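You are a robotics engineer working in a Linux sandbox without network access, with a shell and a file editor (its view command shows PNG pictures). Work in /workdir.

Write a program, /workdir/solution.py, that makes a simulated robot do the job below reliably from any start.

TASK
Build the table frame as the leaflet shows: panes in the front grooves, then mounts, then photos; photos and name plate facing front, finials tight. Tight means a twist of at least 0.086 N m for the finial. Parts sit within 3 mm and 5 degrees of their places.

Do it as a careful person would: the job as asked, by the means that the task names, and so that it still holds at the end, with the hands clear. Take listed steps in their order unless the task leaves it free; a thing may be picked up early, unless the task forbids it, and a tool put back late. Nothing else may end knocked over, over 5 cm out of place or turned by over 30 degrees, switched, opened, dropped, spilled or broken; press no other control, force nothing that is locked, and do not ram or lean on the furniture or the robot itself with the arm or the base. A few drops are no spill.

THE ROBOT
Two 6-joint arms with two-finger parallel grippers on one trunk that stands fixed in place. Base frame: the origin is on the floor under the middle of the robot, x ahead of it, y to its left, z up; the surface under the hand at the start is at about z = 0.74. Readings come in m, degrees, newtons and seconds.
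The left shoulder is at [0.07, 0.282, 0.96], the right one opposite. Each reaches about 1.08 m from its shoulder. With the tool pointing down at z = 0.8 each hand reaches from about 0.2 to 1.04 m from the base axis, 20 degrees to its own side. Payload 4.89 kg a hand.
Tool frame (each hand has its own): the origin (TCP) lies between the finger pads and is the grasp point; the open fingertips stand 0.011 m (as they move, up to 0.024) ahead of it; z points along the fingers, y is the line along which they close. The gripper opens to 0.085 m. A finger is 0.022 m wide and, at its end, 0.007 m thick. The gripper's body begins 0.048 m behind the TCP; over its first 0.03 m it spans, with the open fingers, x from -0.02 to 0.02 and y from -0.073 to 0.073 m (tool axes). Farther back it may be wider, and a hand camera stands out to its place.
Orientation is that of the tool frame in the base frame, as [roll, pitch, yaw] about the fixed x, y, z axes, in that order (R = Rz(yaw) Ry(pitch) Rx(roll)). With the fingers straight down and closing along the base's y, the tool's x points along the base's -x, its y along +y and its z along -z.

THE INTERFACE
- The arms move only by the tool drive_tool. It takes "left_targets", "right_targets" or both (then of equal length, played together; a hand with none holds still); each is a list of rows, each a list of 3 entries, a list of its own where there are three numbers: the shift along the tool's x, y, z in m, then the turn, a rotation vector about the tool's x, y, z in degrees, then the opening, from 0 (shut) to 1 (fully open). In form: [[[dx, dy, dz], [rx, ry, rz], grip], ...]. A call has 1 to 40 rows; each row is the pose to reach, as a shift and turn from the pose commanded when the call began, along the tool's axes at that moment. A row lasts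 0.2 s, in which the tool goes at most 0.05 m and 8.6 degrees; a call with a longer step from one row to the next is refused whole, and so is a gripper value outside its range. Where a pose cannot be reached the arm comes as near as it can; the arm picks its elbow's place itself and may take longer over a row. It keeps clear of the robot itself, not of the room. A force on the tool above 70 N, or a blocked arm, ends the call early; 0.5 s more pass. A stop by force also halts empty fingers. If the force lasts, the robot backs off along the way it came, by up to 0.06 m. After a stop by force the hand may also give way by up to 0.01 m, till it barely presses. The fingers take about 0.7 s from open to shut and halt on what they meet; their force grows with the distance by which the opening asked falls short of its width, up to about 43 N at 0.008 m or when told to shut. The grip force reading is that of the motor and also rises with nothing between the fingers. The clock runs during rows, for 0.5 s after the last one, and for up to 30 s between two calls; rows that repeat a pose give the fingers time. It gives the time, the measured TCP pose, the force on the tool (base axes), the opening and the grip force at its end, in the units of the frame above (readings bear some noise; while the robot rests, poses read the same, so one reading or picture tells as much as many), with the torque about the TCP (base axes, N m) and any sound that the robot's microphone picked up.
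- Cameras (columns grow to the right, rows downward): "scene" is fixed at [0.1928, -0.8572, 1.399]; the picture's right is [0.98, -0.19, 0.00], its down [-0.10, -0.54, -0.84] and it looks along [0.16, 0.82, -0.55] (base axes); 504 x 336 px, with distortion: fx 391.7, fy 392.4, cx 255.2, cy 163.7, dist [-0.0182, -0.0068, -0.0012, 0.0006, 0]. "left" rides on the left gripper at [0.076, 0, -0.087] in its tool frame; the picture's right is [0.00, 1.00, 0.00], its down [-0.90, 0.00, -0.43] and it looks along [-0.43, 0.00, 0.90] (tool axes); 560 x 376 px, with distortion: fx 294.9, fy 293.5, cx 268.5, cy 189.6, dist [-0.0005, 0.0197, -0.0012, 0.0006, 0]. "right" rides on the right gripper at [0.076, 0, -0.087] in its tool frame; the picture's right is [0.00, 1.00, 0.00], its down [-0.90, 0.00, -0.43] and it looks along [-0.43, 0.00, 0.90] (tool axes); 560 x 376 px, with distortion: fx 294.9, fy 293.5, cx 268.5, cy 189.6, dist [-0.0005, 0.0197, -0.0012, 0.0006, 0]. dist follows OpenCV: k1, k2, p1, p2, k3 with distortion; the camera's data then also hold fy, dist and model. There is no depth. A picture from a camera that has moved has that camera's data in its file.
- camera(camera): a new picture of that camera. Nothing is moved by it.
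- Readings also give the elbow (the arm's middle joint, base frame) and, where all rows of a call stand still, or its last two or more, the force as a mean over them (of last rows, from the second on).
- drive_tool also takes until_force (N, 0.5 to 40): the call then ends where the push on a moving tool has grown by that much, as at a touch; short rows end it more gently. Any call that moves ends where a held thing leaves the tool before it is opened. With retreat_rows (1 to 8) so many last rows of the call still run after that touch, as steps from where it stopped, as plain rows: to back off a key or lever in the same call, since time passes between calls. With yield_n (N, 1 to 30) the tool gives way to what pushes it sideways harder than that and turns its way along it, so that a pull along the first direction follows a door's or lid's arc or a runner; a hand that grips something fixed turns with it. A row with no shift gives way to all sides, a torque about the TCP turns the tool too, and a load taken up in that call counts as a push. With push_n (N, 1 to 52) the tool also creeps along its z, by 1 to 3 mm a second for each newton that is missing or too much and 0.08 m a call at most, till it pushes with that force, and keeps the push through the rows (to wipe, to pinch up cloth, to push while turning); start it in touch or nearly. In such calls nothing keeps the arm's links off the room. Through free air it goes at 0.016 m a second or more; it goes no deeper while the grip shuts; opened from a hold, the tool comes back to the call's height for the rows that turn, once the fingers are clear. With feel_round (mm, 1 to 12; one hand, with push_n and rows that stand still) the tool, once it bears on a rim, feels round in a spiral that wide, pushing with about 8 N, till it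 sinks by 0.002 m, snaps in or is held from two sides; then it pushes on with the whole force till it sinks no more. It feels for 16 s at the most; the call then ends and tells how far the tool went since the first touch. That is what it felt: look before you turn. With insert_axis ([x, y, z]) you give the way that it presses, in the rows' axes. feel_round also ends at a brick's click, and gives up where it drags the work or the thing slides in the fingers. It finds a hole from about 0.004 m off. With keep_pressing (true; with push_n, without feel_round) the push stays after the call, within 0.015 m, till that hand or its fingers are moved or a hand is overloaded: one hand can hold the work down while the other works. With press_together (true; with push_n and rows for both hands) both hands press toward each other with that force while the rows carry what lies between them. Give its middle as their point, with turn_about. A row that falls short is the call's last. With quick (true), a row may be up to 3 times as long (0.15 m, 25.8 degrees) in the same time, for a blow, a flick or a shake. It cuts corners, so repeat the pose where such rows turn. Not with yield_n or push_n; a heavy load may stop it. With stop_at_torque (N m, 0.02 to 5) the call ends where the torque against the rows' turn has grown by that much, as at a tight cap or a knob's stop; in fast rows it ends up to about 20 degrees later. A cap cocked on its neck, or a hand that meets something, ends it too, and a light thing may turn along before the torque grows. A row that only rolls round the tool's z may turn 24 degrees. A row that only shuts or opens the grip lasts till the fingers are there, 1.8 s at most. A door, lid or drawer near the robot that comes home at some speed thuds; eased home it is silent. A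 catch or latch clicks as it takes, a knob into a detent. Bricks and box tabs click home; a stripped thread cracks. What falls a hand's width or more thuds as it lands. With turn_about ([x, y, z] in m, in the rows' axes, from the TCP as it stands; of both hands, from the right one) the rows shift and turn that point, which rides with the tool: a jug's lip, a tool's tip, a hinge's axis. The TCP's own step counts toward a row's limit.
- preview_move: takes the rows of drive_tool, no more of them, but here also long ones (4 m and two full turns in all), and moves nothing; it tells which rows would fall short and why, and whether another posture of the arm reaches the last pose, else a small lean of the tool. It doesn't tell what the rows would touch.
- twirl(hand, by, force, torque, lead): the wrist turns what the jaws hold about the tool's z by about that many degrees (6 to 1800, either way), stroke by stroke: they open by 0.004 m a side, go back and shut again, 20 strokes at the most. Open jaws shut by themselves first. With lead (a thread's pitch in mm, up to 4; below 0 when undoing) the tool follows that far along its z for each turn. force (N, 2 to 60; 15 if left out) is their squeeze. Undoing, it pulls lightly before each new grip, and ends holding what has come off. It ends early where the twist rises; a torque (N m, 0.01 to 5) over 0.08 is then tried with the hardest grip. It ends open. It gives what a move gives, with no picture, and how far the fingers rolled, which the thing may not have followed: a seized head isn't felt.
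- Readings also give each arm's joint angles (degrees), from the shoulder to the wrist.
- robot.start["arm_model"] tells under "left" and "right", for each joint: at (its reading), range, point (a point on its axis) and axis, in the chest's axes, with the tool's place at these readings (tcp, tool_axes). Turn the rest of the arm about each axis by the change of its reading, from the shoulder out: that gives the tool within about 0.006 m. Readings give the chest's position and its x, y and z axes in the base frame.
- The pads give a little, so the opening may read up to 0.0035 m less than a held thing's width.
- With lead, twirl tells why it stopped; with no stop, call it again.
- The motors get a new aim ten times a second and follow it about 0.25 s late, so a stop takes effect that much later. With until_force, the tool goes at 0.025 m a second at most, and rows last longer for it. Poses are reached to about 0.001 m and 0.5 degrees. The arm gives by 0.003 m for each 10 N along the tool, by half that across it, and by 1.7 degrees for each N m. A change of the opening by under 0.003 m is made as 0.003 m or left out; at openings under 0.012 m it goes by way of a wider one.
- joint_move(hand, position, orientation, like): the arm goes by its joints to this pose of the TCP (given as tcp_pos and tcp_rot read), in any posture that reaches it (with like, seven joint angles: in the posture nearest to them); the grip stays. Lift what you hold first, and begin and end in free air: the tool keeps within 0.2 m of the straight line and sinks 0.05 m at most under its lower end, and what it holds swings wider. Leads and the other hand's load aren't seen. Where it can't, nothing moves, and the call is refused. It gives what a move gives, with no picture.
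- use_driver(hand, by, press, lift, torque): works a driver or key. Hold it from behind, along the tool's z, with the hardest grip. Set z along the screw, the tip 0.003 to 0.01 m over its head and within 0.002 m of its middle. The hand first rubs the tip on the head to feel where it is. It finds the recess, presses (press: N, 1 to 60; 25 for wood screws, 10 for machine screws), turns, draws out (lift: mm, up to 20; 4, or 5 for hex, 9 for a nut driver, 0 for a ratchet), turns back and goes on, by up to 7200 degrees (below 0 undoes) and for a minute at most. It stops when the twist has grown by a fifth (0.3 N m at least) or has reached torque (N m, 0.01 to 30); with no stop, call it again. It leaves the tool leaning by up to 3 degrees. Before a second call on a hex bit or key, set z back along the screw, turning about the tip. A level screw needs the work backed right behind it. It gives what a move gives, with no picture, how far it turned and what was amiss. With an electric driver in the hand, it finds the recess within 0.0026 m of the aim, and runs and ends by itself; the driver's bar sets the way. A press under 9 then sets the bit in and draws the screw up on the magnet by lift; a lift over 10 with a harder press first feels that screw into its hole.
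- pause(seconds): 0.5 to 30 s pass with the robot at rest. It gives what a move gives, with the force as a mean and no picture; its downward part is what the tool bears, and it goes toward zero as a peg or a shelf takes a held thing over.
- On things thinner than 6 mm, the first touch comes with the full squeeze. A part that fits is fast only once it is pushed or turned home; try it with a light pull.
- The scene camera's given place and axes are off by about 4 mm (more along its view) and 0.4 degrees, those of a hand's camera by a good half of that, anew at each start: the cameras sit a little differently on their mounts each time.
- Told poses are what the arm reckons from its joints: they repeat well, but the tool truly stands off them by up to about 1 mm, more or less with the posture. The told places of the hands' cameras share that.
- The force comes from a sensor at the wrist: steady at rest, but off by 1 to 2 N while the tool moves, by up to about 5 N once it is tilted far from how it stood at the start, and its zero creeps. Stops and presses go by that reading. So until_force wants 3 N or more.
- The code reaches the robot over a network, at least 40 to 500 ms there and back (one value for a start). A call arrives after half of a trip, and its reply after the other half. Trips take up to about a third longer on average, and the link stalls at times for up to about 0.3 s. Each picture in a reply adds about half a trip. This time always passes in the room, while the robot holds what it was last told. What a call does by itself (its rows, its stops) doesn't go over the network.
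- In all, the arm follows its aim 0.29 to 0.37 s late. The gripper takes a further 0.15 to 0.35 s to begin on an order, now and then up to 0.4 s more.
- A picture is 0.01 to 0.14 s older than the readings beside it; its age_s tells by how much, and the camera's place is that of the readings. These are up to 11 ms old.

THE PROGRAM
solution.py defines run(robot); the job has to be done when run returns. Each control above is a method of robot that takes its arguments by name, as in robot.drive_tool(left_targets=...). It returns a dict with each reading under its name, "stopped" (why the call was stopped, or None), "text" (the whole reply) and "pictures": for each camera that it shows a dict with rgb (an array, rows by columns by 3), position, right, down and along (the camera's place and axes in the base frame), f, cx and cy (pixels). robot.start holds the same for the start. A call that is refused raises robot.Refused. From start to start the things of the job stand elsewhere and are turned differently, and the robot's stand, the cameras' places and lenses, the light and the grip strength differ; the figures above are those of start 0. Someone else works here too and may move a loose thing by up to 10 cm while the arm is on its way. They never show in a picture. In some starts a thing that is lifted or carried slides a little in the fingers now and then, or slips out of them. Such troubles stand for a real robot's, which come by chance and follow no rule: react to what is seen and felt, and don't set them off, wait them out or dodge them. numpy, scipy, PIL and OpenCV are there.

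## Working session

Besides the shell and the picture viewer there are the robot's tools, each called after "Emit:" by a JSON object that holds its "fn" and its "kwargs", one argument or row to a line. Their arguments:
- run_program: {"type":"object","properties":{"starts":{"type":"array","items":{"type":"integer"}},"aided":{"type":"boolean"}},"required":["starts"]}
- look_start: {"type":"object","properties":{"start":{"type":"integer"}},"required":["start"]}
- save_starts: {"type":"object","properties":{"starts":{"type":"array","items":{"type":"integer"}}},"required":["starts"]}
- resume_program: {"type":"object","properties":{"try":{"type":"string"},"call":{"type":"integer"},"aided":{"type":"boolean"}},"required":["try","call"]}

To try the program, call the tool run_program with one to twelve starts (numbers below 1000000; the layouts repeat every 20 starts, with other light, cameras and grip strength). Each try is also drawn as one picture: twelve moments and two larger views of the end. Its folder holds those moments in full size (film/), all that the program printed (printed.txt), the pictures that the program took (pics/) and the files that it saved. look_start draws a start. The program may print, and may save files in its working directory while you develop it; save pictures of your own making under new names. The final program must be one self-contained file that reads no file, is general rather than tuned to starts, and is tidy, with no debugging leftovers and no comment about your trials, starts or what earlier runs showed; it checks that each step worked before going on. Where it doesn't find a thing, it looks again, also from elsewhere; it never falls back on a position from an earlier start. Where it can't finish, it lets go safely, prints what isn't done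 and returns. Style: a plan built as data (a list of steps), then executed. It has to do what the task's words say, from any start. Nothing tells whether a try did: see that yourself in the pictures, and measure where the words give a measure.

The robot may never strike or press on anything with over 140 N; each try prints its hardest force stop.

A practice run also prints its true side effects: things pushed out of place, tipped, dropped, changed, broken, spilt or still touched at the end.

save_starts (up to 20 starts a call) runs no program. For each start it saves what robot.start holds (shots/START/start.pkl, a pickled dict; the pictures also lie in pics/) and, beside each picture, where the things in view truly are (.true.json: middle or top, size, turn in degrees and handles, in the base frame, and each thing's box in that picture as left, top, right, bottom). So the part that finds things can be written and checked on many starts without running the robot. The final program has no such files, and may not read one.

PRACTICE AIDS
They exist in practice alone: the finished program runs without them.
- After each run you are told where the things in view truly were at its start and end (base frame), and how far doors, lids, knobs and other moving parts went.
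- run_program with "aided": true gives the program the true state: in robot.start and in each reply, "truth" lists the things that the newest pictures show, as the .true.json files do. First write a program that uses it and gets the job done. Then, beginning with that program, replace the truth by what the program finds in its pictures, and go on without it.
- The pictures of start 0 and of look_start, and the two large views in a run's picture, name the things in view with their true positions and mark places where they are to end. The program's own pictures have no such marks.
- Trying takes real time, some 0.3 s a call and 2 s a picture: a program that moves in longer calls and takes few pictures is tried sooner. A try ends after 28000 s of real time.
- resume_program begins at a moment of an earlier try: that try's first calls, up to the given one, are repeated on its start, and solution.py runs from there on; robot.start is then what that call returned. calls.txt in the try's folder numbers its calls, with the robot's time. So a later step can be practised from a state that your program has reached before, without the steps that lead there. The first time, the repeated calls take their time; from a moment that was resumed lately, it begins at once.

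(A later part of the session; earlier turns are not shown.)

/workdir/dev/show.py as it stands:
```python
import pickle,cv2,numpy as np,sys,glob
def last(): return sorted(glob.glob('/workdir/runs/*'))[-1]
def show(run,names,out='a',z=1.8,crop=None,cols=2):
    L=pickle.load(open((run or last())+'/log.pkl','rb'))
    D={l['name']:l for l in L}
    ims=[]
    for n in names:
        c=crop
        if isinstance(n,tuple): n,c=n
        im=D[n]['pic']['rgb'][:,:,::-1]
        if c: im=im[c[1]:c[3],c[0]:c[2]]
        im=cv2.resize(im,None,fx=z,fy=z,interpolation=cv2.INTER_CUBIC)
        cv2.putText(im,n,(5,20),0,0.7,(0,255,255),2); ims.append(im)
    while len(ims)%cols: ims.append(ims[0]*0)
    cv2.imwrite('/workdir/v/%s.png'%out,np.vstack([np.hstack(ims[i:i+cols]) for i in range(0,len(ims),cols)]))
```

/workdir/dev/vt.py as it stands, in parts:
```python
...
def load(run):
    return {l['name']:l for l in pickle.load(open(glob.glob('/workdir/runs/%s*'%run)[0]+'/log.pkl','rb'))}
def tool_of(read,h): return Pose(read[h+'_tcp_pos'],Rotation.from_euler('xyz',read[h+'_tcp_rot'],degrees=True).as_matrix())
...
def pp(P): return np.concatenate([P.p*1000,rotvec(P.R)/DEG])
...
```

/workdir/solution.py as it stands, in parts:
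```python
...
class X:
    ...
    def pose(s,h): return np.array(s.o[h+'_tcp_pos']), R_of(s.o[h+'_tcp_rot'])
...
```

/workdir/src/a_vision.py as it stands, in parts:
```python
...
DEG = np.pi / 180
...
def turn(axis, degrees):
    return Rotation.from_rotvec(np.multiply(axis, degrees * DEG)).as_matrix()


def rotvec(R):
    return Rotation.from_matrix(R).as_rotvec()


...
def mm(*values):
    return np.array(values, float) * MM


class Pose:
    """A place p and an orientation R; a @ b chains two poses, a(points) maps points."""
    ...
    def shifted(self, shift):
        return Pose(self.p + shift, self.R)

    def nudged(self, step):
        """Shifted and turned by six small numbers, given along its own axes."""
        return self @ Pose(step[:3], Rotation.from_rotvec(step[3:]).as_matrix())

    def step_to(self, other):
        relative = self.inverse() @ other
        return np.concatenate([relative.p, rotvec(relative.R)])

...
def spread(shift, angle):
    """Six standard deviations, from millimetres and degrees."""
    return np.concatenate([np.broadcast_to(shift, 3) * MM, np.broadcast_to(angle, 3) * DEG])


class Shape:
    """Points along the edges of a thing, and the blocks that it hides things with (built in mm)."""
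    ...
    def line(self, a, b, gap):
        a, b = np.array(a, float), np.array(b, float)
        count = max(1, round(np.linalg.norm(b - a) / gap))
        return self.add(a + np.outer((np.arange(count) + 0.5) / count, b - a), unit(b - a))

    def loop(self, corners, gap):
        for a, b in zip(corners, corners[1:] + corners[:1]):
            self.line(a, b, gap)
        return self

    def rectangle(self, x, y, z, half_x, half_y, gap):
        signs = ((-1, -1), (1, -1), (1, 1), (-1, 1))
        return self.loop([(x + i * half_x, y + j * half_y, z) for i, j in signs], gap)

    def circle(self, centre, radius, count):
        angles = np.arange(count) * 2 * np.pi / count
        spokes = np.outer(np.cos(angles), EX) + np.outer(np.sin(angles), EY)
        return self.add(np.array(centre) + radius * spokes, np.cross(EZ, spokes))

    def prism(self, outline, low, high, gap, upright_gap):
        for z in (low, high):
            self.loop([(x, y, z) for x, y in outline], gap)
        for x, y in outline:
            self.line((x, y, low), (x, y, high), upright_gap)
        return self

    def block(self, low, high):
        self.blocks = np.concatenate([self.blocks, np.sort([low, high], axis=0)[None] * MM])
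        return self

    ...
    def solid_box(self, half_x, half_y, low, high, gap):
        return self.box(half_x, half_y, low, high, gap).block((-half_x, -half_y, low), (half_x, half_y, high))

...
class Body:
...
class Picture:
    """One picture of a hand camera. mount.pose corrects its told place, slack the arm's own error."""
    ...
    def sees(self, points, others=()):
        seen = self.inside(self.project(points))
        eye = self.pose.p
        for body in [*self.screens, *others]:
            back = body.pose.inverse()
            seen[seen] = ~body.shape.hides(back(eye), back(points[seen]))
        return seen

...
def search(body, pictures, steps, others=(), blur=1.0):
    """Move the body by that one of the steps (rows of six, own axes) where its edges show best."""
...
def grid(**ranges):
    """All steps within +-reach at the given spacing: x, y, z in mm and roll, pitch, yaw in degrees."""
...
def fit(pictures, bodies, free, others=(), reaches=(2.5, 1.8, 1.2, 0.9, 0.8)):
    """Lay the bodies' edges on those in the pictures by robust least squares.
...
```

Emit:
{"fn": "run_program", "kwargs": {
  "starts": [0]
}}

```text
start 0: the program ran to its end; ended at 114 s after 91 calls; force stops 0; side effects: tf hill is still touched; picture: runs/004_start0/film.png
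truly, at the start (base frame, m): end post middle [0.317, 0.2, 0.835], turned -90.0 degrees; double grooved post middle [0.417, 0.2, 0.835], turned -90.0 degrees; double grooved post middle [0.417, -0.3, 0.835], turned -90.0 degrees; end post middle [0.317, -0.3, 0.835], turned -90.0 degrees; small pane middle [0.302, 0.315, 0.815], turned -90.0 degrees; small window mount middle [0.562, 0.315, 0.815], turned -90.0 degrees; hill photo middle [0.417, -0.422, 0.815], turned -90.0 degrees; small pane middle [0.387, 0.315, 0.815], turned -90.0 degrees; small window mount middle [0.562, 0.195, 0.815], turned -90.0 degrees; boat photo middle [0.532, -0.408, 0.815], turned -90.0 degrees; small pane middle [0.472, 0.315, 0.815], turned -90.0 degrees; small window mount middle [0.562, -0.29, 0.815], turned -90.0 degrees; sunset photo middle [0.302, -0.408, 0.815], turned -90.0 degrees; top rail middle [0.359, -0.05, 0.758], turned -90.0 degrees; name plate middle [0.299, -0.05, 0.767], turned -90.0 degrees; finial middle [0.299, 0.09, 0.765], turned -90.0 degrees
truly, at the end (base frame, m): end post middle [0.317, 0.2, 0.835], turned -90.0 degrees; double grooved post middle [0.417, 0.2, 0.835], turned -90.0 degrees; double grooved post middle [0.417, -0.3, 0.835], turned -90.0 degrees; end post middle [0.317, -0.3, 0.835], turned -90.0 degrees; small pane middle [0.302, 0.315, 0.815], turned -90.0 degrees; small window mount middle [0.562, 0.315, 0.815], turned -90.0 degrees; hill photo middle [0.462, -0.099, 0.979], turned -90.0 degrees; small pane middle [0.387, 0.315, 0.815], turned -90.0 degrees; small window mount middle [0.562, 0.195, 0.815], turned -90.0 degrees; boat photo middle [0.532, -0.408, 0.815], turned -90.0 degrees; small pane middle [0.472, 0.315, 0.815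], turned -90.0 degrees; small window mount middle [0.562, -0.29, 0.815], turned -90.0 degrees; sunset photo middle [0.302, -0.408, 0.815], turned -90.0 degrees; top rail middle [0.359, -0.05, 0.758], turned -90.0 degrees; name plate middle [0.299, -0.05, 0.767], turned -90.0 degrees; finial middle [0.299, 0.09, 0.765], turned -90.0 degrees
.1, -90.1] F [-0.3, -0.5, 0.3] T [0.06, -0.05, 0.0] w 0.0851 0.1 None 
RES rot [ 462. -100. 1000.] [-0.4  0.4 -0.2] [-0.3499  0.1003 -0.0995]
 r t 81.9 [461.6 -99.7 999.8] [-180.0, 0.6, -90.1] F [-0.6, -0.5, 0.0] T [0.08, -0.09, -0.01] w 0.0851 0.1 None 
RES rot [ 462. -100. 1000.] [-0.4  0.3 -0.2] [-0.  -0.  -0.1]
 r t 83.2 [461.6 -99.6 999.8] [-180.0, 0.6, -90.0] F [-0.2, -0.3, -0.2] T [0.04, -0.04, 0.0] w 0.0851 0.0 None 
RES rot [ 462. -100. 1000.] [-0.4  0.4 -0.2] [-0.15 -0.    0.  ]
 r t 84.6 [461.6 -99.6 999.8] [-180.0, 0.6, -90.0] F [-0.4, -0.5, -0.2] T [0.06, -0.07, 0.0] w 0.0851 0.0 None 
RES rot [ 462. -100. 1000.] [-0.4  0.4 -0.2] [-0.3 -0.   0. ]
 r t 85.9 [461.6 -99.8 999.8] [-179.9, 1.1, -90.0] F [-0.4, -0.5, 0.1] T [0.08, -0.09, 0.0] w 0.0851 0.2 None 
RES rot [ 462. -100. 1000.] [-0.4  0.2 -0.2] [ 0.05   -0.1    -0.0019]
 r t 87.2 [461.6 -99.7 999.8] [-179.9, 1.1, -90.0] F [-0.5, -0.4, 0.4] T [0.07, -0.1, 0.0] w 0.0851 0.0 None 
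RES rot [ 462. -100. 1000.] [-0.4  0.3 -0.2] [-0.1   -0.1   -0.002]
 r t 89.6 [ 449.7 -299.8 1049.8] [-179.9, 0.2, -90.0] F [0.0, -0.2, -0.2] T [0.03, 0.0, -0.02] w 0.0851 0.1 None 
 r t 92.1 [ 417.2 -422.   959.8] [179.9, 0.0, -90.0] F [-0.2, -0.1, -0.2] T [0.04, -0.03, -0.01] w 0.034 0.0 None 
 r t 94.1 [ 416.9 -422.1  891.2] [179.9, 0.0, -90.0] F [-0.4, 0.1, 0.0] T [-0.01, -0.06, 0.0] w 0.034 0.2 None 
grip r t 96.8 [ 416.9 -422.1  891.1] [179.9, 0.0, -90.0] F [-0.2, -0.1, -0.1] T [0.0, -0.04, 0.0] w 0.003 37.1 None 
 r t 99.1 [ 416.7 -421.8  920.7] [179.9, 0.0, -90.0] F [0.0, -0.4, -1.0] T [0.07, 0.01, -0.02] w 0.003 37.8 None 
 r t 101.0 [ 416.4 -422.  1081.5] [179.9, 0.0, -90.0] F [-0.2, -0.2, -0.4] T [0.03, -0.04, -0.02] w 0.003 37.9 None 
 r t 104.0 [ 462.   -99.3 1054.4] [179.8, 0.0, -90.0] F [-0.2, -0.5, -0.6] T [0.07, -0.05, 0.0] w 0.003 37.3 None 
 l t 106.5 [ 379.8  249.7 1080. ] [-180.0, 0.1, -180.0] F [0.0, 1.9, -0.3] T [-0.26, 0.01, -0.01] w 0.0851 0.1 None 
 l t 109.0 [ 373.3  -19.6 1023.1] [-179.9, 29.9, 140.0] F [-0.2, 1.3, -1.3] T [-0.22, -0.07, -0.12] w 0.0851 0.0 None 
[40.1, -2.8, 0.0, 123.7, 150.9, 90.0, 0.1] [0.0402, 0.4283, 1.3838]
 l t 111.2 [ 343.   -48.1 1012.6] [-179.9, 40.2, 155.0] F [0.2, 1.5, -1.1] T [-0.21, -0.04, -0.19] w 0.0851 0.1 None 
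[52.3, 2.7, 0.0, 126.4, 166.1, 107.1, 21.5] [0.067, 0.4, 1.3849]
 l t 113.1 [357.8 -13.7 972.2] [-179.8, 44.9, 140.1] F [0.3, 1.0, -1.0] T [-0.18, -0.01, -0.18] w 0.0851 0.0 None 
[41.0, 3.9, 0.0, 138.5, 187.3, 90.5, 0.8] [0.0772, 0.3959, 1.384]
```

```bash
cd /workdir/dev; grep RES ../runs/004*/printed.txt; python3 -c "
from show import *
show(None,['photo_top','photo_held','view0','view2'],'a')"
cat > t5.py <<'EOF'
from vt import *
D=load('004')
def fingers(w):
    s=Shape()
    for k in (-1,1): s.block((-13,k*(w/2-2),-30),(13,k*(w/2+18),14)); s.block((-22,k*20,-80),(22,k*80,-25))
    return s
def base(d):
    hx,hy,m,pitch,sx,sw,sl,h=d
    s=Shape().rectangle(0,0,0,hx,hy,4.1).block((-hx,-hy,-h),(hx,hy,0))
    for k in(-1.5,-.5,.5,1.5): s.rectangle(0,k*pitch,0,m,m,2.3)
    s.rectangle(sx,0,0,sw,sl,3.1)
    return s
N=Pose(mm(75.6,0,-86.55),Rotation.from_rotvec(np.array([-20,-20,88.4])*DEG).as_matrix())
mount=Body('m',None,Pose().nudged(np.r_[mm(-1.55,.75,-.9),np.array([.3,.2,-.1])*DEG]))
d=np.array([39.55,178,6.65,100,-27.65,1.6,35.5,28])
for k,v in D.items():
    if k[0] in 'df':
        T=tool_of(v['read'],'right'); p=Picture(v['pic'],mount,[Body('f',fingers(85),T)])
        dd=(p.told.p-(T.p+p.told.R@N.R.T@N.p))*1000
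        B=Body('base',base(d),Pose([0.462,-0.05,0.782]))
        search(B,[p],grid(x=(3,1),y=(3,1)))
        fit([p],[B],{B:spread([5,5,.1],[.001,.001,1])})
        print(k,T.p*1000,dd,pp(B.pose))
EOF
python3 t5.py
```

```text
RES down [ 462.1644 -100.2763 1050.    ] [-0.3644  0.4763 -0.2   ] [ 0.1001  0.0999 -0.0999]
RES down [ 461.4492 -100.5802 1048.    ] [ 0.1508 -0.3198 -0.1   ] [ 0.1001  0.0999 -0.0999]
RES down [ 462.3759  -99.5047 1046.    ] [-0.5759 -0.4953  0.    ] [ 0.1001  0.0999 -0.0999]
RES down [ 462.128   -99.7246 1044.    ] [-0.228  -0.0754  0.    ] [ 0.1001  0.0999 -0.0999]
RES down [ 462.0523  -99.4779 1042.    ] [-0.1523 -0.2221 -0.3   ] [ 0.1001  0.0999 -0.0999]
RES down [ 462.379  -100.5967 1040.    ] [ 0.321  -0.0033  0.1   ] [ 0.1001  0.0999 -0.0999]
RES down [ 462.4289 -100.5597 1038.    ] [ 0.1711 -0.1403 -0.1   ] [ 0.1001  0.0999 -0.0999]
RES down [ 462.2756 -100.3892 1036.    ] [ 0.2244 -0.4108 -0.2   ] [ 0.1001  0.0999 -0.0999]
RES down [ 462.4358  -99.9502 1034.    ] [ 0.1642  0.4502 -0.2   ] [ 0.1001  0.0999 -0.0999]
RES down [ 461.7597 -100.0928 1032.    ] [-0.4597 -0.4072 -0.3   ] [ 0.1001  0.0999 -0.0999]
RES down [ 461.434  -100.4509 1030.    ] [-0.234   0.0509 -0.5   ] [ 0.1001  0.0999 -0.0999]
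RES down [ 462.2047  -99.8234 1028.    ] [-0.0047  0.1234 -0.4   ] [0.1    0.1    0.0001]
RES down [ 462.1385 -100.1396 1026.    ] [ 0.3615  0.3396 -0.5   ] [ 0.1001  0.0999 -0.0999]
RES down [ 462.5967  -99.423  1024.    ] [-0.2967 -0.277  -0.5   ] [ 0.1001  0.0999 -0.0999]
RES flat [ 462.4453  -99.6389 1024.    ] [-0.1453 -0.0611 -0.5   ] [ 0.1001  0.0999 -0.0999]
RES flat [ 462.4523 -100.2666 1024.    ] [-0.1523  0.5666 -0.5   ] [ 0.1001  0.0999 -0.0999]
RES flat [ 461.1242  -99.4684 1024.    ] [ 0.0758 -0.0316 -0.3   ] [ 0.1001  0.0999 -0.0999]
RES flat [ 462.0609 -100.4554 1024.    ] [ 0.1391 -0.4446 -0.4   ] [ 0.1001  0.0999 -0.0999]
RES flat [ 461.966   -99.0652 1024.    ] [-0.566   0.3652 -0.4   ] [ 0.1001  0.0999 -0.0999]
RES flat [ 463.0417 -100.3413 1024.    ] [-0.0417  0.1413 -0.5   ] [ 0.1001  0.0999 -0.0999]
RES flat [ 462.1717 -100.4275 1024.    ] [-0.0717  0.3275 -0.5   ] [ 0.1001  0.0999 -0.0999]
RES flat [ 462.2263 -100.389  1024.    ] [-0.0263  0.289  -0.5   ] [0.1    0.1    0.0001]
RES flat [ 461.7399  -99.0633 1024.    ] [-0.3399 -0.0367 -0.4   ] [0.1    0.1    0.0001]
RES flat [ 461.3452  -99.7044 1024.    ] [-0.2452 -0.1956 -0.1   ] [ 0.1001  0.0999 -0.0999]
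RES flat [ 461.0016  -99.2017 1024.    ] [ 0.0984 -0.5983 -0.2   ] [ 0.1001  0.0999 -0.0999]
RES flat [ 462.689  -100.6255 1024.    ] [ 0.211  -0.3745 -0.1   ] [ 0.1001  0.0999 -0.0999]
RES straight [ 462. -100. 1021.] [-0.2  0.2 -0.2] [ 0.1001  0.0999 -0.0999]
RES straight [ 462. -100. 1018.] [-0.4  0.4 -0.3] [ 0.1001  0.0999 -0.0999]
RES straight [ 462. -100. 1015.] [-0.3  0.2 -0.2] [ 0.1001  0.0999 -0.0999]
RES straight [ 462. -100. 1012.] [-0.2  0.3 -0.6] [ 0.1001  0.0999 -0.0999]
RES straight [ 462. -100. 1009.] [-0.5  0.4 -0.3] [ 0.1001  0.0999 -0.0999]
RES straight [ 462. -100. 1006.] [-0.1  0.3 -0.3] [ 0.1001  0.0999 -0.0999]
RES straight [ 462. -100. 1003.] [-0.1  0.6 -0.2] [ 0.1001  0.0999 -0.0999]
RES straight [ 462. -100. 1000.] [-0.4  0.4 -0.3] [ 0.1001  0.0999 -0.0999]
RES pause [ 462. -100. 1000.] [-0.4  0.4 -0.2] [ 0.1001  0.0999 -0.0999]
RES pause [ 462. -100. 1000.] [-0.4  0.4 -0.2] [ 0.1001  0.0999 -0.0999]
RES pause [ 462. -100. 1000.] [-0.4  0.4 -0.2] [ 0.1001  0.0999 -0.0999]
RES rot [ 462. -100. 1000.] [-0.4  0.4 -0.2] [-0.0499  0.1    -0.0998]
RES rot [ 462. -100. 1000.] [-0.4  0.4 -0.2] [-0.1999  0.1002 -0.0997]
RES rot [ 462. -100. 1000.] [-0.4  0.4 -0.2] [-0.3499  0.1003 -0.0995]
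RES rot [ 462. -100. 1000.] [-0.4  0.3 -0.2] [-0.  -0.  -0.1]
RES rot [ 462. -100. 1000.] [-0.4  0.4 -0.2] [-0.15 -0.    0.  ]
RES rot [ 462. -100. 1000.] [-0.4  0.4 -0.2] [-0.3 -0.   0. ]
RES rot [ 462. -100. 1000.] [-0.4  0.2 -0.2] [ 0.05   -0.1    -0.0019]
RES rot [ 462. -100. 1000.] [-0.4  0.3 -0.2] [-0.1   -0.1   -0.002]
d0 [ 461.8  -99.8 1049.8] [ 0.462  0.22  -0.245] [462.841 -49.63  782.074   0.      0.     -0.022]
d1 [ 461.6 -100.9 1047.9] [ 0.145  0.093 -0.269] [462.551 -50.264 782.063   0.     -0.     -0.032]
d2 [ 461.8 -100.  1046. ] [ 0.322  0.339 -0.228] [462.661 -49.549 782.087   0.      0.     -0.018]
d3 [ 461.9  -99.8 1044. ] [ 0.149  0.339 -0.328] [462.625 -49.295 782.092   0.      0.     -0.005]
d4 [ 461.9  -99.7 1041.7] [ 0.343  0.401 -0.562] [462.851 -49.692 782.065   0.      0.     -0.006]
d5 [ 462.7 -100.6 1040.1] [ 0.131  0.139 -0.328] [462.639 -49.527 782.096   0.      0.     -0.053]
d6 [ 462.6 -100.7 1037.9] [ 0.252  0.432 -0.335] [462.722 -49.503 782.086   0.      0.     -0.066]
d7 [ 462.5 -100.8 1035.8] [ 0.354  0.62  -0.445] [462.758 -49.558 782.089   0.     -0.     -0.065]
d8 [ 462.6  -99.5 1033.8] [ 0.368  0.351 -0.018] [462.693 -49.282 782.071   0.      0.     -0.071]
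d9 [ 461.3 -100.5 1031.7] [ 0.443  0.559 -0.411] [462.718 -49.397 782.062   0.     -0.     -0.037]
d10 [ 461.2 -100.4 1029.5] [ 0.226  0.339 -0.228] [462.398 -49.483 782.087   0.     -0.     -0.011]
d11 [ 462.2  -99.7 1027.6] [ 0.356  0.259 -0.111] [462.712 -50.066 782.072   0.      0.     -0.037]
d12 [ 462.5  -99.8 1025.5] [ 0.053  0.447 -0.221] [462.705 -50.271 782.071   0.      0.     -0.025]
d13 [ 462.3  -99.7 1023.5] [ 0.212  0.232 -0.335] [462.576 -49.384 782.084   0.      0.     -0.004]
f0 [ 462.3  -99.7 1023.5] [ 0.22   0.232 -0.235] [462.616 -49.951 782.063   0.      0.     -0.004]
f1 [ 462.3  -99.7 1023.5] [ 0.22   0.232 -0.235] [462.601 -49.377 782.087   0.      0.     -0.006]
f2 [ 461.2  -99.5 1023.7] [ 0.23   0.263 -0.508] [462.475 -49.893 782.069   0.      0.      0.015]
f3 [ 462.2 -100.9 1023.6] [ 0.178  0.459 -0.211] [462.708 -49.635 782.073   0.      0.     -0.037]
f4 [ 461.4  -98.7 1023.6] [ 0.357  0.239 -0.228] [462.763 -49.986 782.07    0.      0.      0.011]
f5 [ 463.  -100.2 1023.5] [ 0.361  0.439 -0.028] [462.749 -50.288 782.065   0.      0.     -0.049]
f6 [ 462.1 -100.1 1023.5] [0.342 0.467 0.096] [462.759 -50.068 782.063   0.      0.     -0.026]
f7 [ 462.2 -100.1 1023.5] [0.242 0.459 0.089] [462.743 -50.148 782.063   0.      0.     -0.013]
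f8 [ 461.4  -99.1 1023.6] [ 0.185  0.339 -0.028] [462.585 -49.329 782.097   0.      0.     -0.026]
f9 [ 461.1  -99.9 1023.9] [ 0.438  0.332 -0.535] [462.662 -49.57  782.075   0.     -0.      0.008]
f10 [ 461.1  -99.8 1023.8] [ 0.438  0.232 -0.535] [462.639 -49.999 782.069   0.     -0.      0.005]
f11 [ 462.9 -101.  1023.9] [ 0.148  0.578 -0.294] [462.625 -49.539 782.067   0.      0.     -0.074]
```

View /workdir/v/a.png

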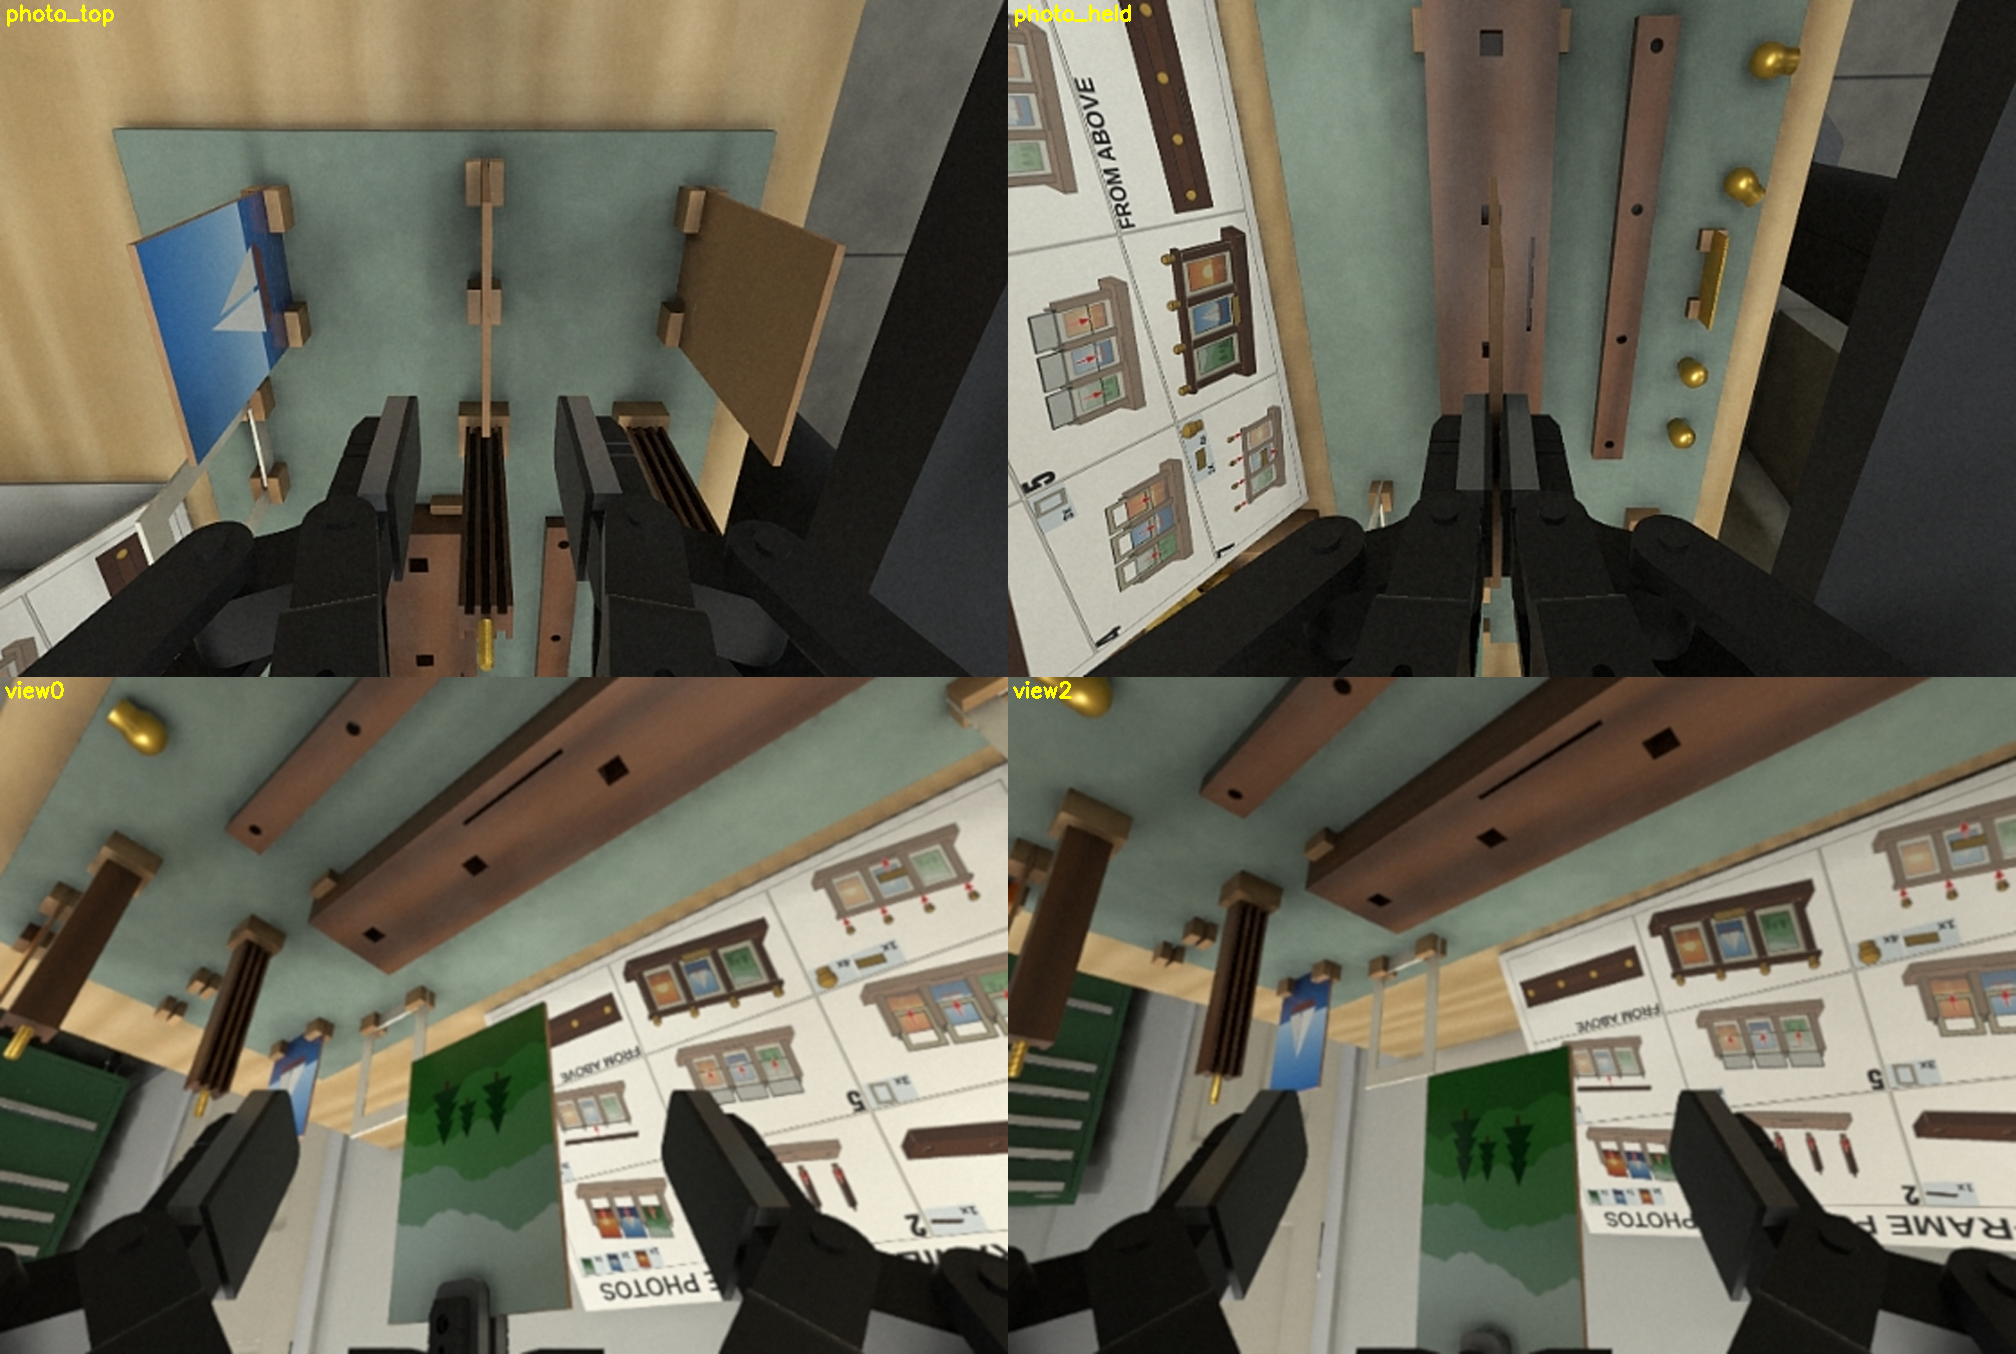

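```bash
cd /workdir/src; cat > b_kit.py <<'EOF'


# ---------------------------------------------------------------- the kit (mm; x to the back, y to the left)

BASE_HEIGHT = 30
POST_PITCH, POST_HEIGHT, TENON, STUD = 100, 130, 16, 20
GROOVE_PITCH = 6.65
SHEET_WIDTH, SHEET_HEIGHT = 88.9, 127
RAIL_HEIGHT = 12
SLOT_X, PLATE_HEIGHT = -27.7, 30
POST_Y = [POST_PITCH * (1.5 - i) for i in range(4)]


def base_shape():
    shape = Shape().rectangle(0, 0, 0, 39.55, 178, 5).block((-39.55, -178, -BASE_HEIGHT), (39.55, 178, 0))
    for y in POST_Y:
        shape.rectangle(0, y, 0, 6.65, 6.65, 1.7)
    return shape.rectangle(SLOT_X, 0, 0, 1.6, 35.4, 4)


def post_shape(double):
    """Origin at the shoulder above the tenon. An end post has its grooves toward -y."""
    walls = [-11.3] + [GROOVE_PITCH * i + side for i in (-1, 0, 1) for side in (-2, 2)] + [11.3]
    comb = [(walls[0], -10)]
    for a, b in zip(walls[1:-1:2], walls[2::2]):
        comb += [(a, -10), (a, -5), (b, -5), (b, -10)]
    comb.append((walls[-1], -10))
    back = [(-x, -y) for x, y in comb] if double else [(11.3, 10), (-11.3, 10)]
    shape = Shape().prism(comb + back, 0, POST_HEIGHT, 1.6, 6.5)
    for a, b in zip(walls[::2], walls[1::2]):
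        shape.block((a, -10, 0), (b, 10, POST_HEIGHT))
    shape.block((-11.3, -5, 0), (11.3, 5 if double else 10, POST_HEIGHT))
    shape.solid_box(6, 6, -TENON, 0, 2)
    return shape.block((-3, -3, POST_HEIGHT), (3, 3, POST_HEIGHT + STUD))


def photo_shape():
    return Shape().solid_box(1.5, SHEET_WIDTH / 2, 0, SHEET_HEIGHT, 2.5)


def pane_shape():
    return Shape().box(1.1, SHEET_WIDTH / 2, 0, SHEET_HEIGHT, 2.5)


def mount_shape(border=14):
    half, top = SHEET_WIDTH / 2, SHEET_HEIGHT
    shape = Shape().box(1.4, half, 0, top, 2.5)
    for x in (-1.4, 1.4):
        shape.loop([(x, border - half, border), (x, half - border, border),
                    (x, half - border, top - border), (x, border - half, top - border)], 4)
    for side in (-1, 1):
        shape.block((-1.4, side * half, 0), (1.4, side * (half - border), top))
    return shape.block((-1.4, -half, 0), (1.4, half, border)).block((-1.4, -half, top - border), (1.4, half, top))


def rail_shape():
    shape = Shape().solid_box(13, 168, 0, RAIL_HEIGHT, 4)
    for y in POST_Y:
        shape.circle((0, y, RAIL_HEIGHT), 4, 20)
    return shape


def plate_shape():
    return Shape().solid_box(1, 35, 0, PLATE_HEIGHT, 1.5)


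# ---------------------------------------------------------------- the gripper (mm, tool axes)

FULL_OPENING = 85
CAMERA = Pose(mm(75.6, 0, -86.55), turn(EY, -25.5) @ turn(EZ, 90))


def fingertip(opening):
    """How far the fingertips stand ahead of the TCP: they swing forward as they shut."""
    return np.sqrt(57 ** 2 - (opening / 2 - 3.5) ** 2) - 31.5 - 1.4 * (1 - opening / FULL_OPENING) + 0.9


def gripper_shape(opening):
    tip, half = fingertip(opening), opening / 2
    shape = Shape().block((-38, -43, -300), (38, 43, -62)).block((60, -22, -125), (95, 22, -98))
    for side in (-1, 1):
        shape.block((-12, side * (half - 0.3), tip + 1), (12, side * (half + 15), tip - 40))
        shape.block((-20, side * half, tip - 36), (20, side * (half + 35), -90))
        shape.block((-12, side * half, tip - 45), (12, side * 75, -90))
    return shape


def open_pads_shape():
    """The edges of the open fingers that their own camera sees."""
    shape = Shape()
    for side in (-1, 1):
        for x, y in ((11, 43.96), (11, 49.03), (-11.07, 42.6)):
            shape.line((x, side * y, -24), (x, side * y, 6), 2)
        shape.line((-7, side * 42.6, 11.12), (7, side * 42.6, 11.12), 2)
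        shape.line((11, side * 45, -26.5), (11, side * 48.6, -26.5), 1)
    return shape
EOF
cat > c_arm.py <<'EOF'


# ---------------------------------------------------------------- the arms

class Trouble(Exception):
    """A step did not work out."""


def pointing(yaw=0.0, lean=0.0):
    """Fingers down, the camera looking along yaw; lean tips the fingers forward, away from the camera."""
    return turn(EZ, yaw) @ np.diag([-1.0, 1.0, -1.0]) @ turn(EY, -lean)


def heading(R):
    """The yaw of an orientation made by pointing()."""
    return np.arctan2(-R[0, 1], R[1, 1]) / DEG


def wrap(degrees):
    return (degrees + 180) % 360 - 180


class Arm:
    def __init__(self, cell, name):
        self.cell, self.name = cell, name
        self.side = 1 if name == "left" else -1
        self.mount = Body("mount", None, Pose())
        self.aim = self.tool
        self.opening = FULL_OPENING

    def reading(self, key):
        return np.array(self.cell.readings[f"{self.name}_{key}"], float)

    @property
    def other(self):
        return self.cell.arms[-self.side]

    @property
    def tool(self):
        angles = self.reading("tcp_rot")
        return Pose(self.reading("tcp_pos"), Rotation.from_euler("xyz", angles, degrees=True).as_matrix())

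    @property
    def width(self):
        return float(self.reading("gripper_width")) / MM

    @property
    def force(self):
        return self.reading("ft_force")

    @property
    def gripper(self):
        return Body("gripper", gripper_shape(self.width), self.tool)

    def call(self, control, **arguments):
        reply = getattr(self.cell.robot, control)(**arguments)
        self.cell.readings = reply
        return reply

    def drive(self, poses, **options):
        """Run through these poses, one a row. Returns why it stopped early, or None."""
        for first in range(0, len(poses), 40):
            batch = poses[first:first + 40]
            steps = [self.aim.step_to(pose) for pose in batch]
            rows = [[s[:3].tolist(), (s[3:] / DEG).tolist(), self.opening / FULL_OPENING] for s in steps]
            stopped = self.call("drive_tool", **{f"{self.name}_targets": rows}, **options)["stopped"]
            if stopped:
                self.aim = self.tool
                return stopped
            self.aim = batch[-1]
        return None

    def move(self, *targets, step=40, rest=1, **options):
        """Straight lines through the targets, at most step millimetres a row."""
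        poses, last = [], self.aim
        for target in targets:
            change = last.step_to(target)
            rows = int(max(np.linalg.norm(change[:3]) / (step * MM), np.linalg.norm(change[3:]) / (8 * DEG))) + 1
            poses += [last.nudged(change * (i + 1) / rows) for i in range(rows)]
            last = target
        return self.drive(poses + [last] * rest, **options)

    def shift(self, x=0.0, y=0.0, z=0.0, **options):
        return self.move(self.aim.shifted(mm(x, y, z)), **options)

    def grip(self, opening):
        self.opening = opening
        return self.drive([self.aim] * 2)

    def azimuth(self, place):
        """The yaw at which the last joint is in the middle of its range, with the hand at this place."""
        x, y = place[0] - 0.06, place[1] - 0.42 * self.side
        return (np.arctan2(y, x) + self.side * np.arcsin(min(0.13 / np.hypot(x, y), 1))) / DEG

    def go(self, target, height=None):
        """Move in free air: up to the height, across without winding the wrist past its stop, and down."""
        start = self.aim = self.tool
        top = max(start.p[2], target.p[2], height or 0)
        raised = [Pose([*pose.p[:2], top], pose.R) for pose in (start, target)]
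        yaws = [self.azimuth(p.p) + wrap(heading(p.R) - self.azimuth(p.p)) for p in (start, target)]
        ways = [raised[0]] if top - start.p[2] > 2 * MM else []
        if abs(yaws[1] - yaws[0]) > 120:
            self.move(*ways, Pose((raised[0].p + raised[1].p) / 2, pointing(np.mean(yaws))), rest=0)
            ways = []
        stopped = self.move(*ways, *([raised[1]] if top - target.p[2] > 2 * MM else []), target)
        error = self.tool.step_to(target)
        if stopped or np.linalg.norm(error[:3]) > 5 * MM or np.linalg.norm(error[3:]) > 2 * DEG:
            raise Trouble(f"the {self.name} arm did not get where it was sent ({stopped or 'it fell short'})")

    def look(self):
        data = self.cell.robot.camera(camera=self.name)["pictures"][self.name]
        picture = Picture(data, self.mount, [self.gripper, self.other.gripper])
        picture.told.p = self.tool.p + picture.told.R @ CAMERA.R.T @ CAMERA.p
        return picture

    def look_from(self, eye, yaw, lean, height=None):
        R = pointing(yaw, lean)
        self.go(Pose(eye - R @ CAMERA.p, R), height)
        return self.look()
EOF
cd ../dev; cat > rec.py <<'EOF'


import pickle as _pk, time as _tm
class Rec:
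    def __init__(s, r):
        s.r=r; s.start=r.start; s.Refused=r.Refused; s.log=[('start',{},s.strip(r.start))]; s.t0=_tm.time(); s.n=0
    def strip(s,o):
        o=dict(o); o['pictures']={c:{k:v for k,v in p.items() if k!='rgb'} for c,p in o.get('pictures',{}).items()}; return o
    def __getattr__(s,name):
        f=getattr(s.r,name)
        def g(**kw):
            o=f(**kw); s.n+=1
            s.log.append((name,kw,s.strip(o)))
            if name not in('camera','preview_move') and VERBOSE:
                h=kw.get('hand') or ('left' if 'left_targets' in kw else 'right')
                extra=[l for l in o['text'].split('\n') if not l.startswith(('left','right','chest','clock'))]
                print('   #%d %s %s t=%.0f rt=%.0f'%(s.n,name[:5],h[0],o['clock'],_tm.time()-s.t0),np.round(np.array(o[h+'_tcp_pos'])*1000,1),o[h+'_tcp_rot'],'F',o[h+'_ft_force'],'T',o[h+'_ft_torque'],'w',o[h+'_gripper_width'],o[h+'_grip_force'],' | '.join(extra))
            return o
        return g
    def save(s): _pk.dump(s.log,open('log.pkl','wb'))
VERBOSE=True
np.set_printoptions(precision=2, suppress=True, linewidth=170)
def st(s): return np.concatenate([s[:3]*1000,s[3:]/DEG])
def pp(P): return np.concatenate([P.p*1000,rotvec(P.R)/DEG])
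EOF
cat > e3.py <<'EOF'
class Cell:
    def __init__(s,robot):
        s.robot=robot; s.readings=robot.start; s.arms={1:Arm(s,'left'),-1:Arm(s,'right')}
def run(robot):
    r=Rec(robot); c=Cell(r)
    y0=[t for t in robot.start['truth'] if t['name']=='name plate'][0]['centre'][1]
    try:
        c.arms[1].go(Pose([0.42,0.36,1.12],pointing()))
        for arm in (c.arms[-1],c.arms[1]):
            s=arm.side
            arm.look_from(np.array([0.40,0.0+0.08*s,1.24]),0,-20)
            arm.look_from(np.array([0.40,y0+0.03*s,1.06]),0,-10)
            arm.look_from(np.array([0.46,y0+0.13*s,1.06]),-90*s,0)
            arm.look_from(np.array([0.30,y0+0.12*s,1.06]),-35*s,15)
            for dx,dy,yaw,lean in ((0.23,0.25,10,5),(0.23,0.40,-10,5),(0.36,0.42,-20,0),(0.36,0.25,20,0)):
                arm.look_from(np.array([dx,y0+dy*s,1.10]),yaw*s,lean)
            arm.go(Pose([0.42,y0+0.40*s,1.12],pointing()))
    finally: r.save()
EOF
cat > mk.sh <<'EOF'
#!/bin/bash
cd /workdir; cat src/[a-c]_*.py dev/rec.py dev/$1.py > solution.py
EOF
./mk.sh e3; cd ..; python3 -c "
import solution as s, numpy as np
print([round(s.fingertip(w),1) for w in (0,3,22,50,70,85)], s.rotvec(s.CAMERA.R)/s.DEG, s.CAMERA.R)"
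```

```text
[np.float64(24.9), np.float64(25.0), np.float64(24.9), np.float64(21.6), np.float64(16.7), np.float64(11.0)] [-20.   -20.    88.38] [[ 0.   -0.9  -0.43]
 [ 1.    0.    0.  ]
 [ 0.   -0.43  0.9 ]]
```

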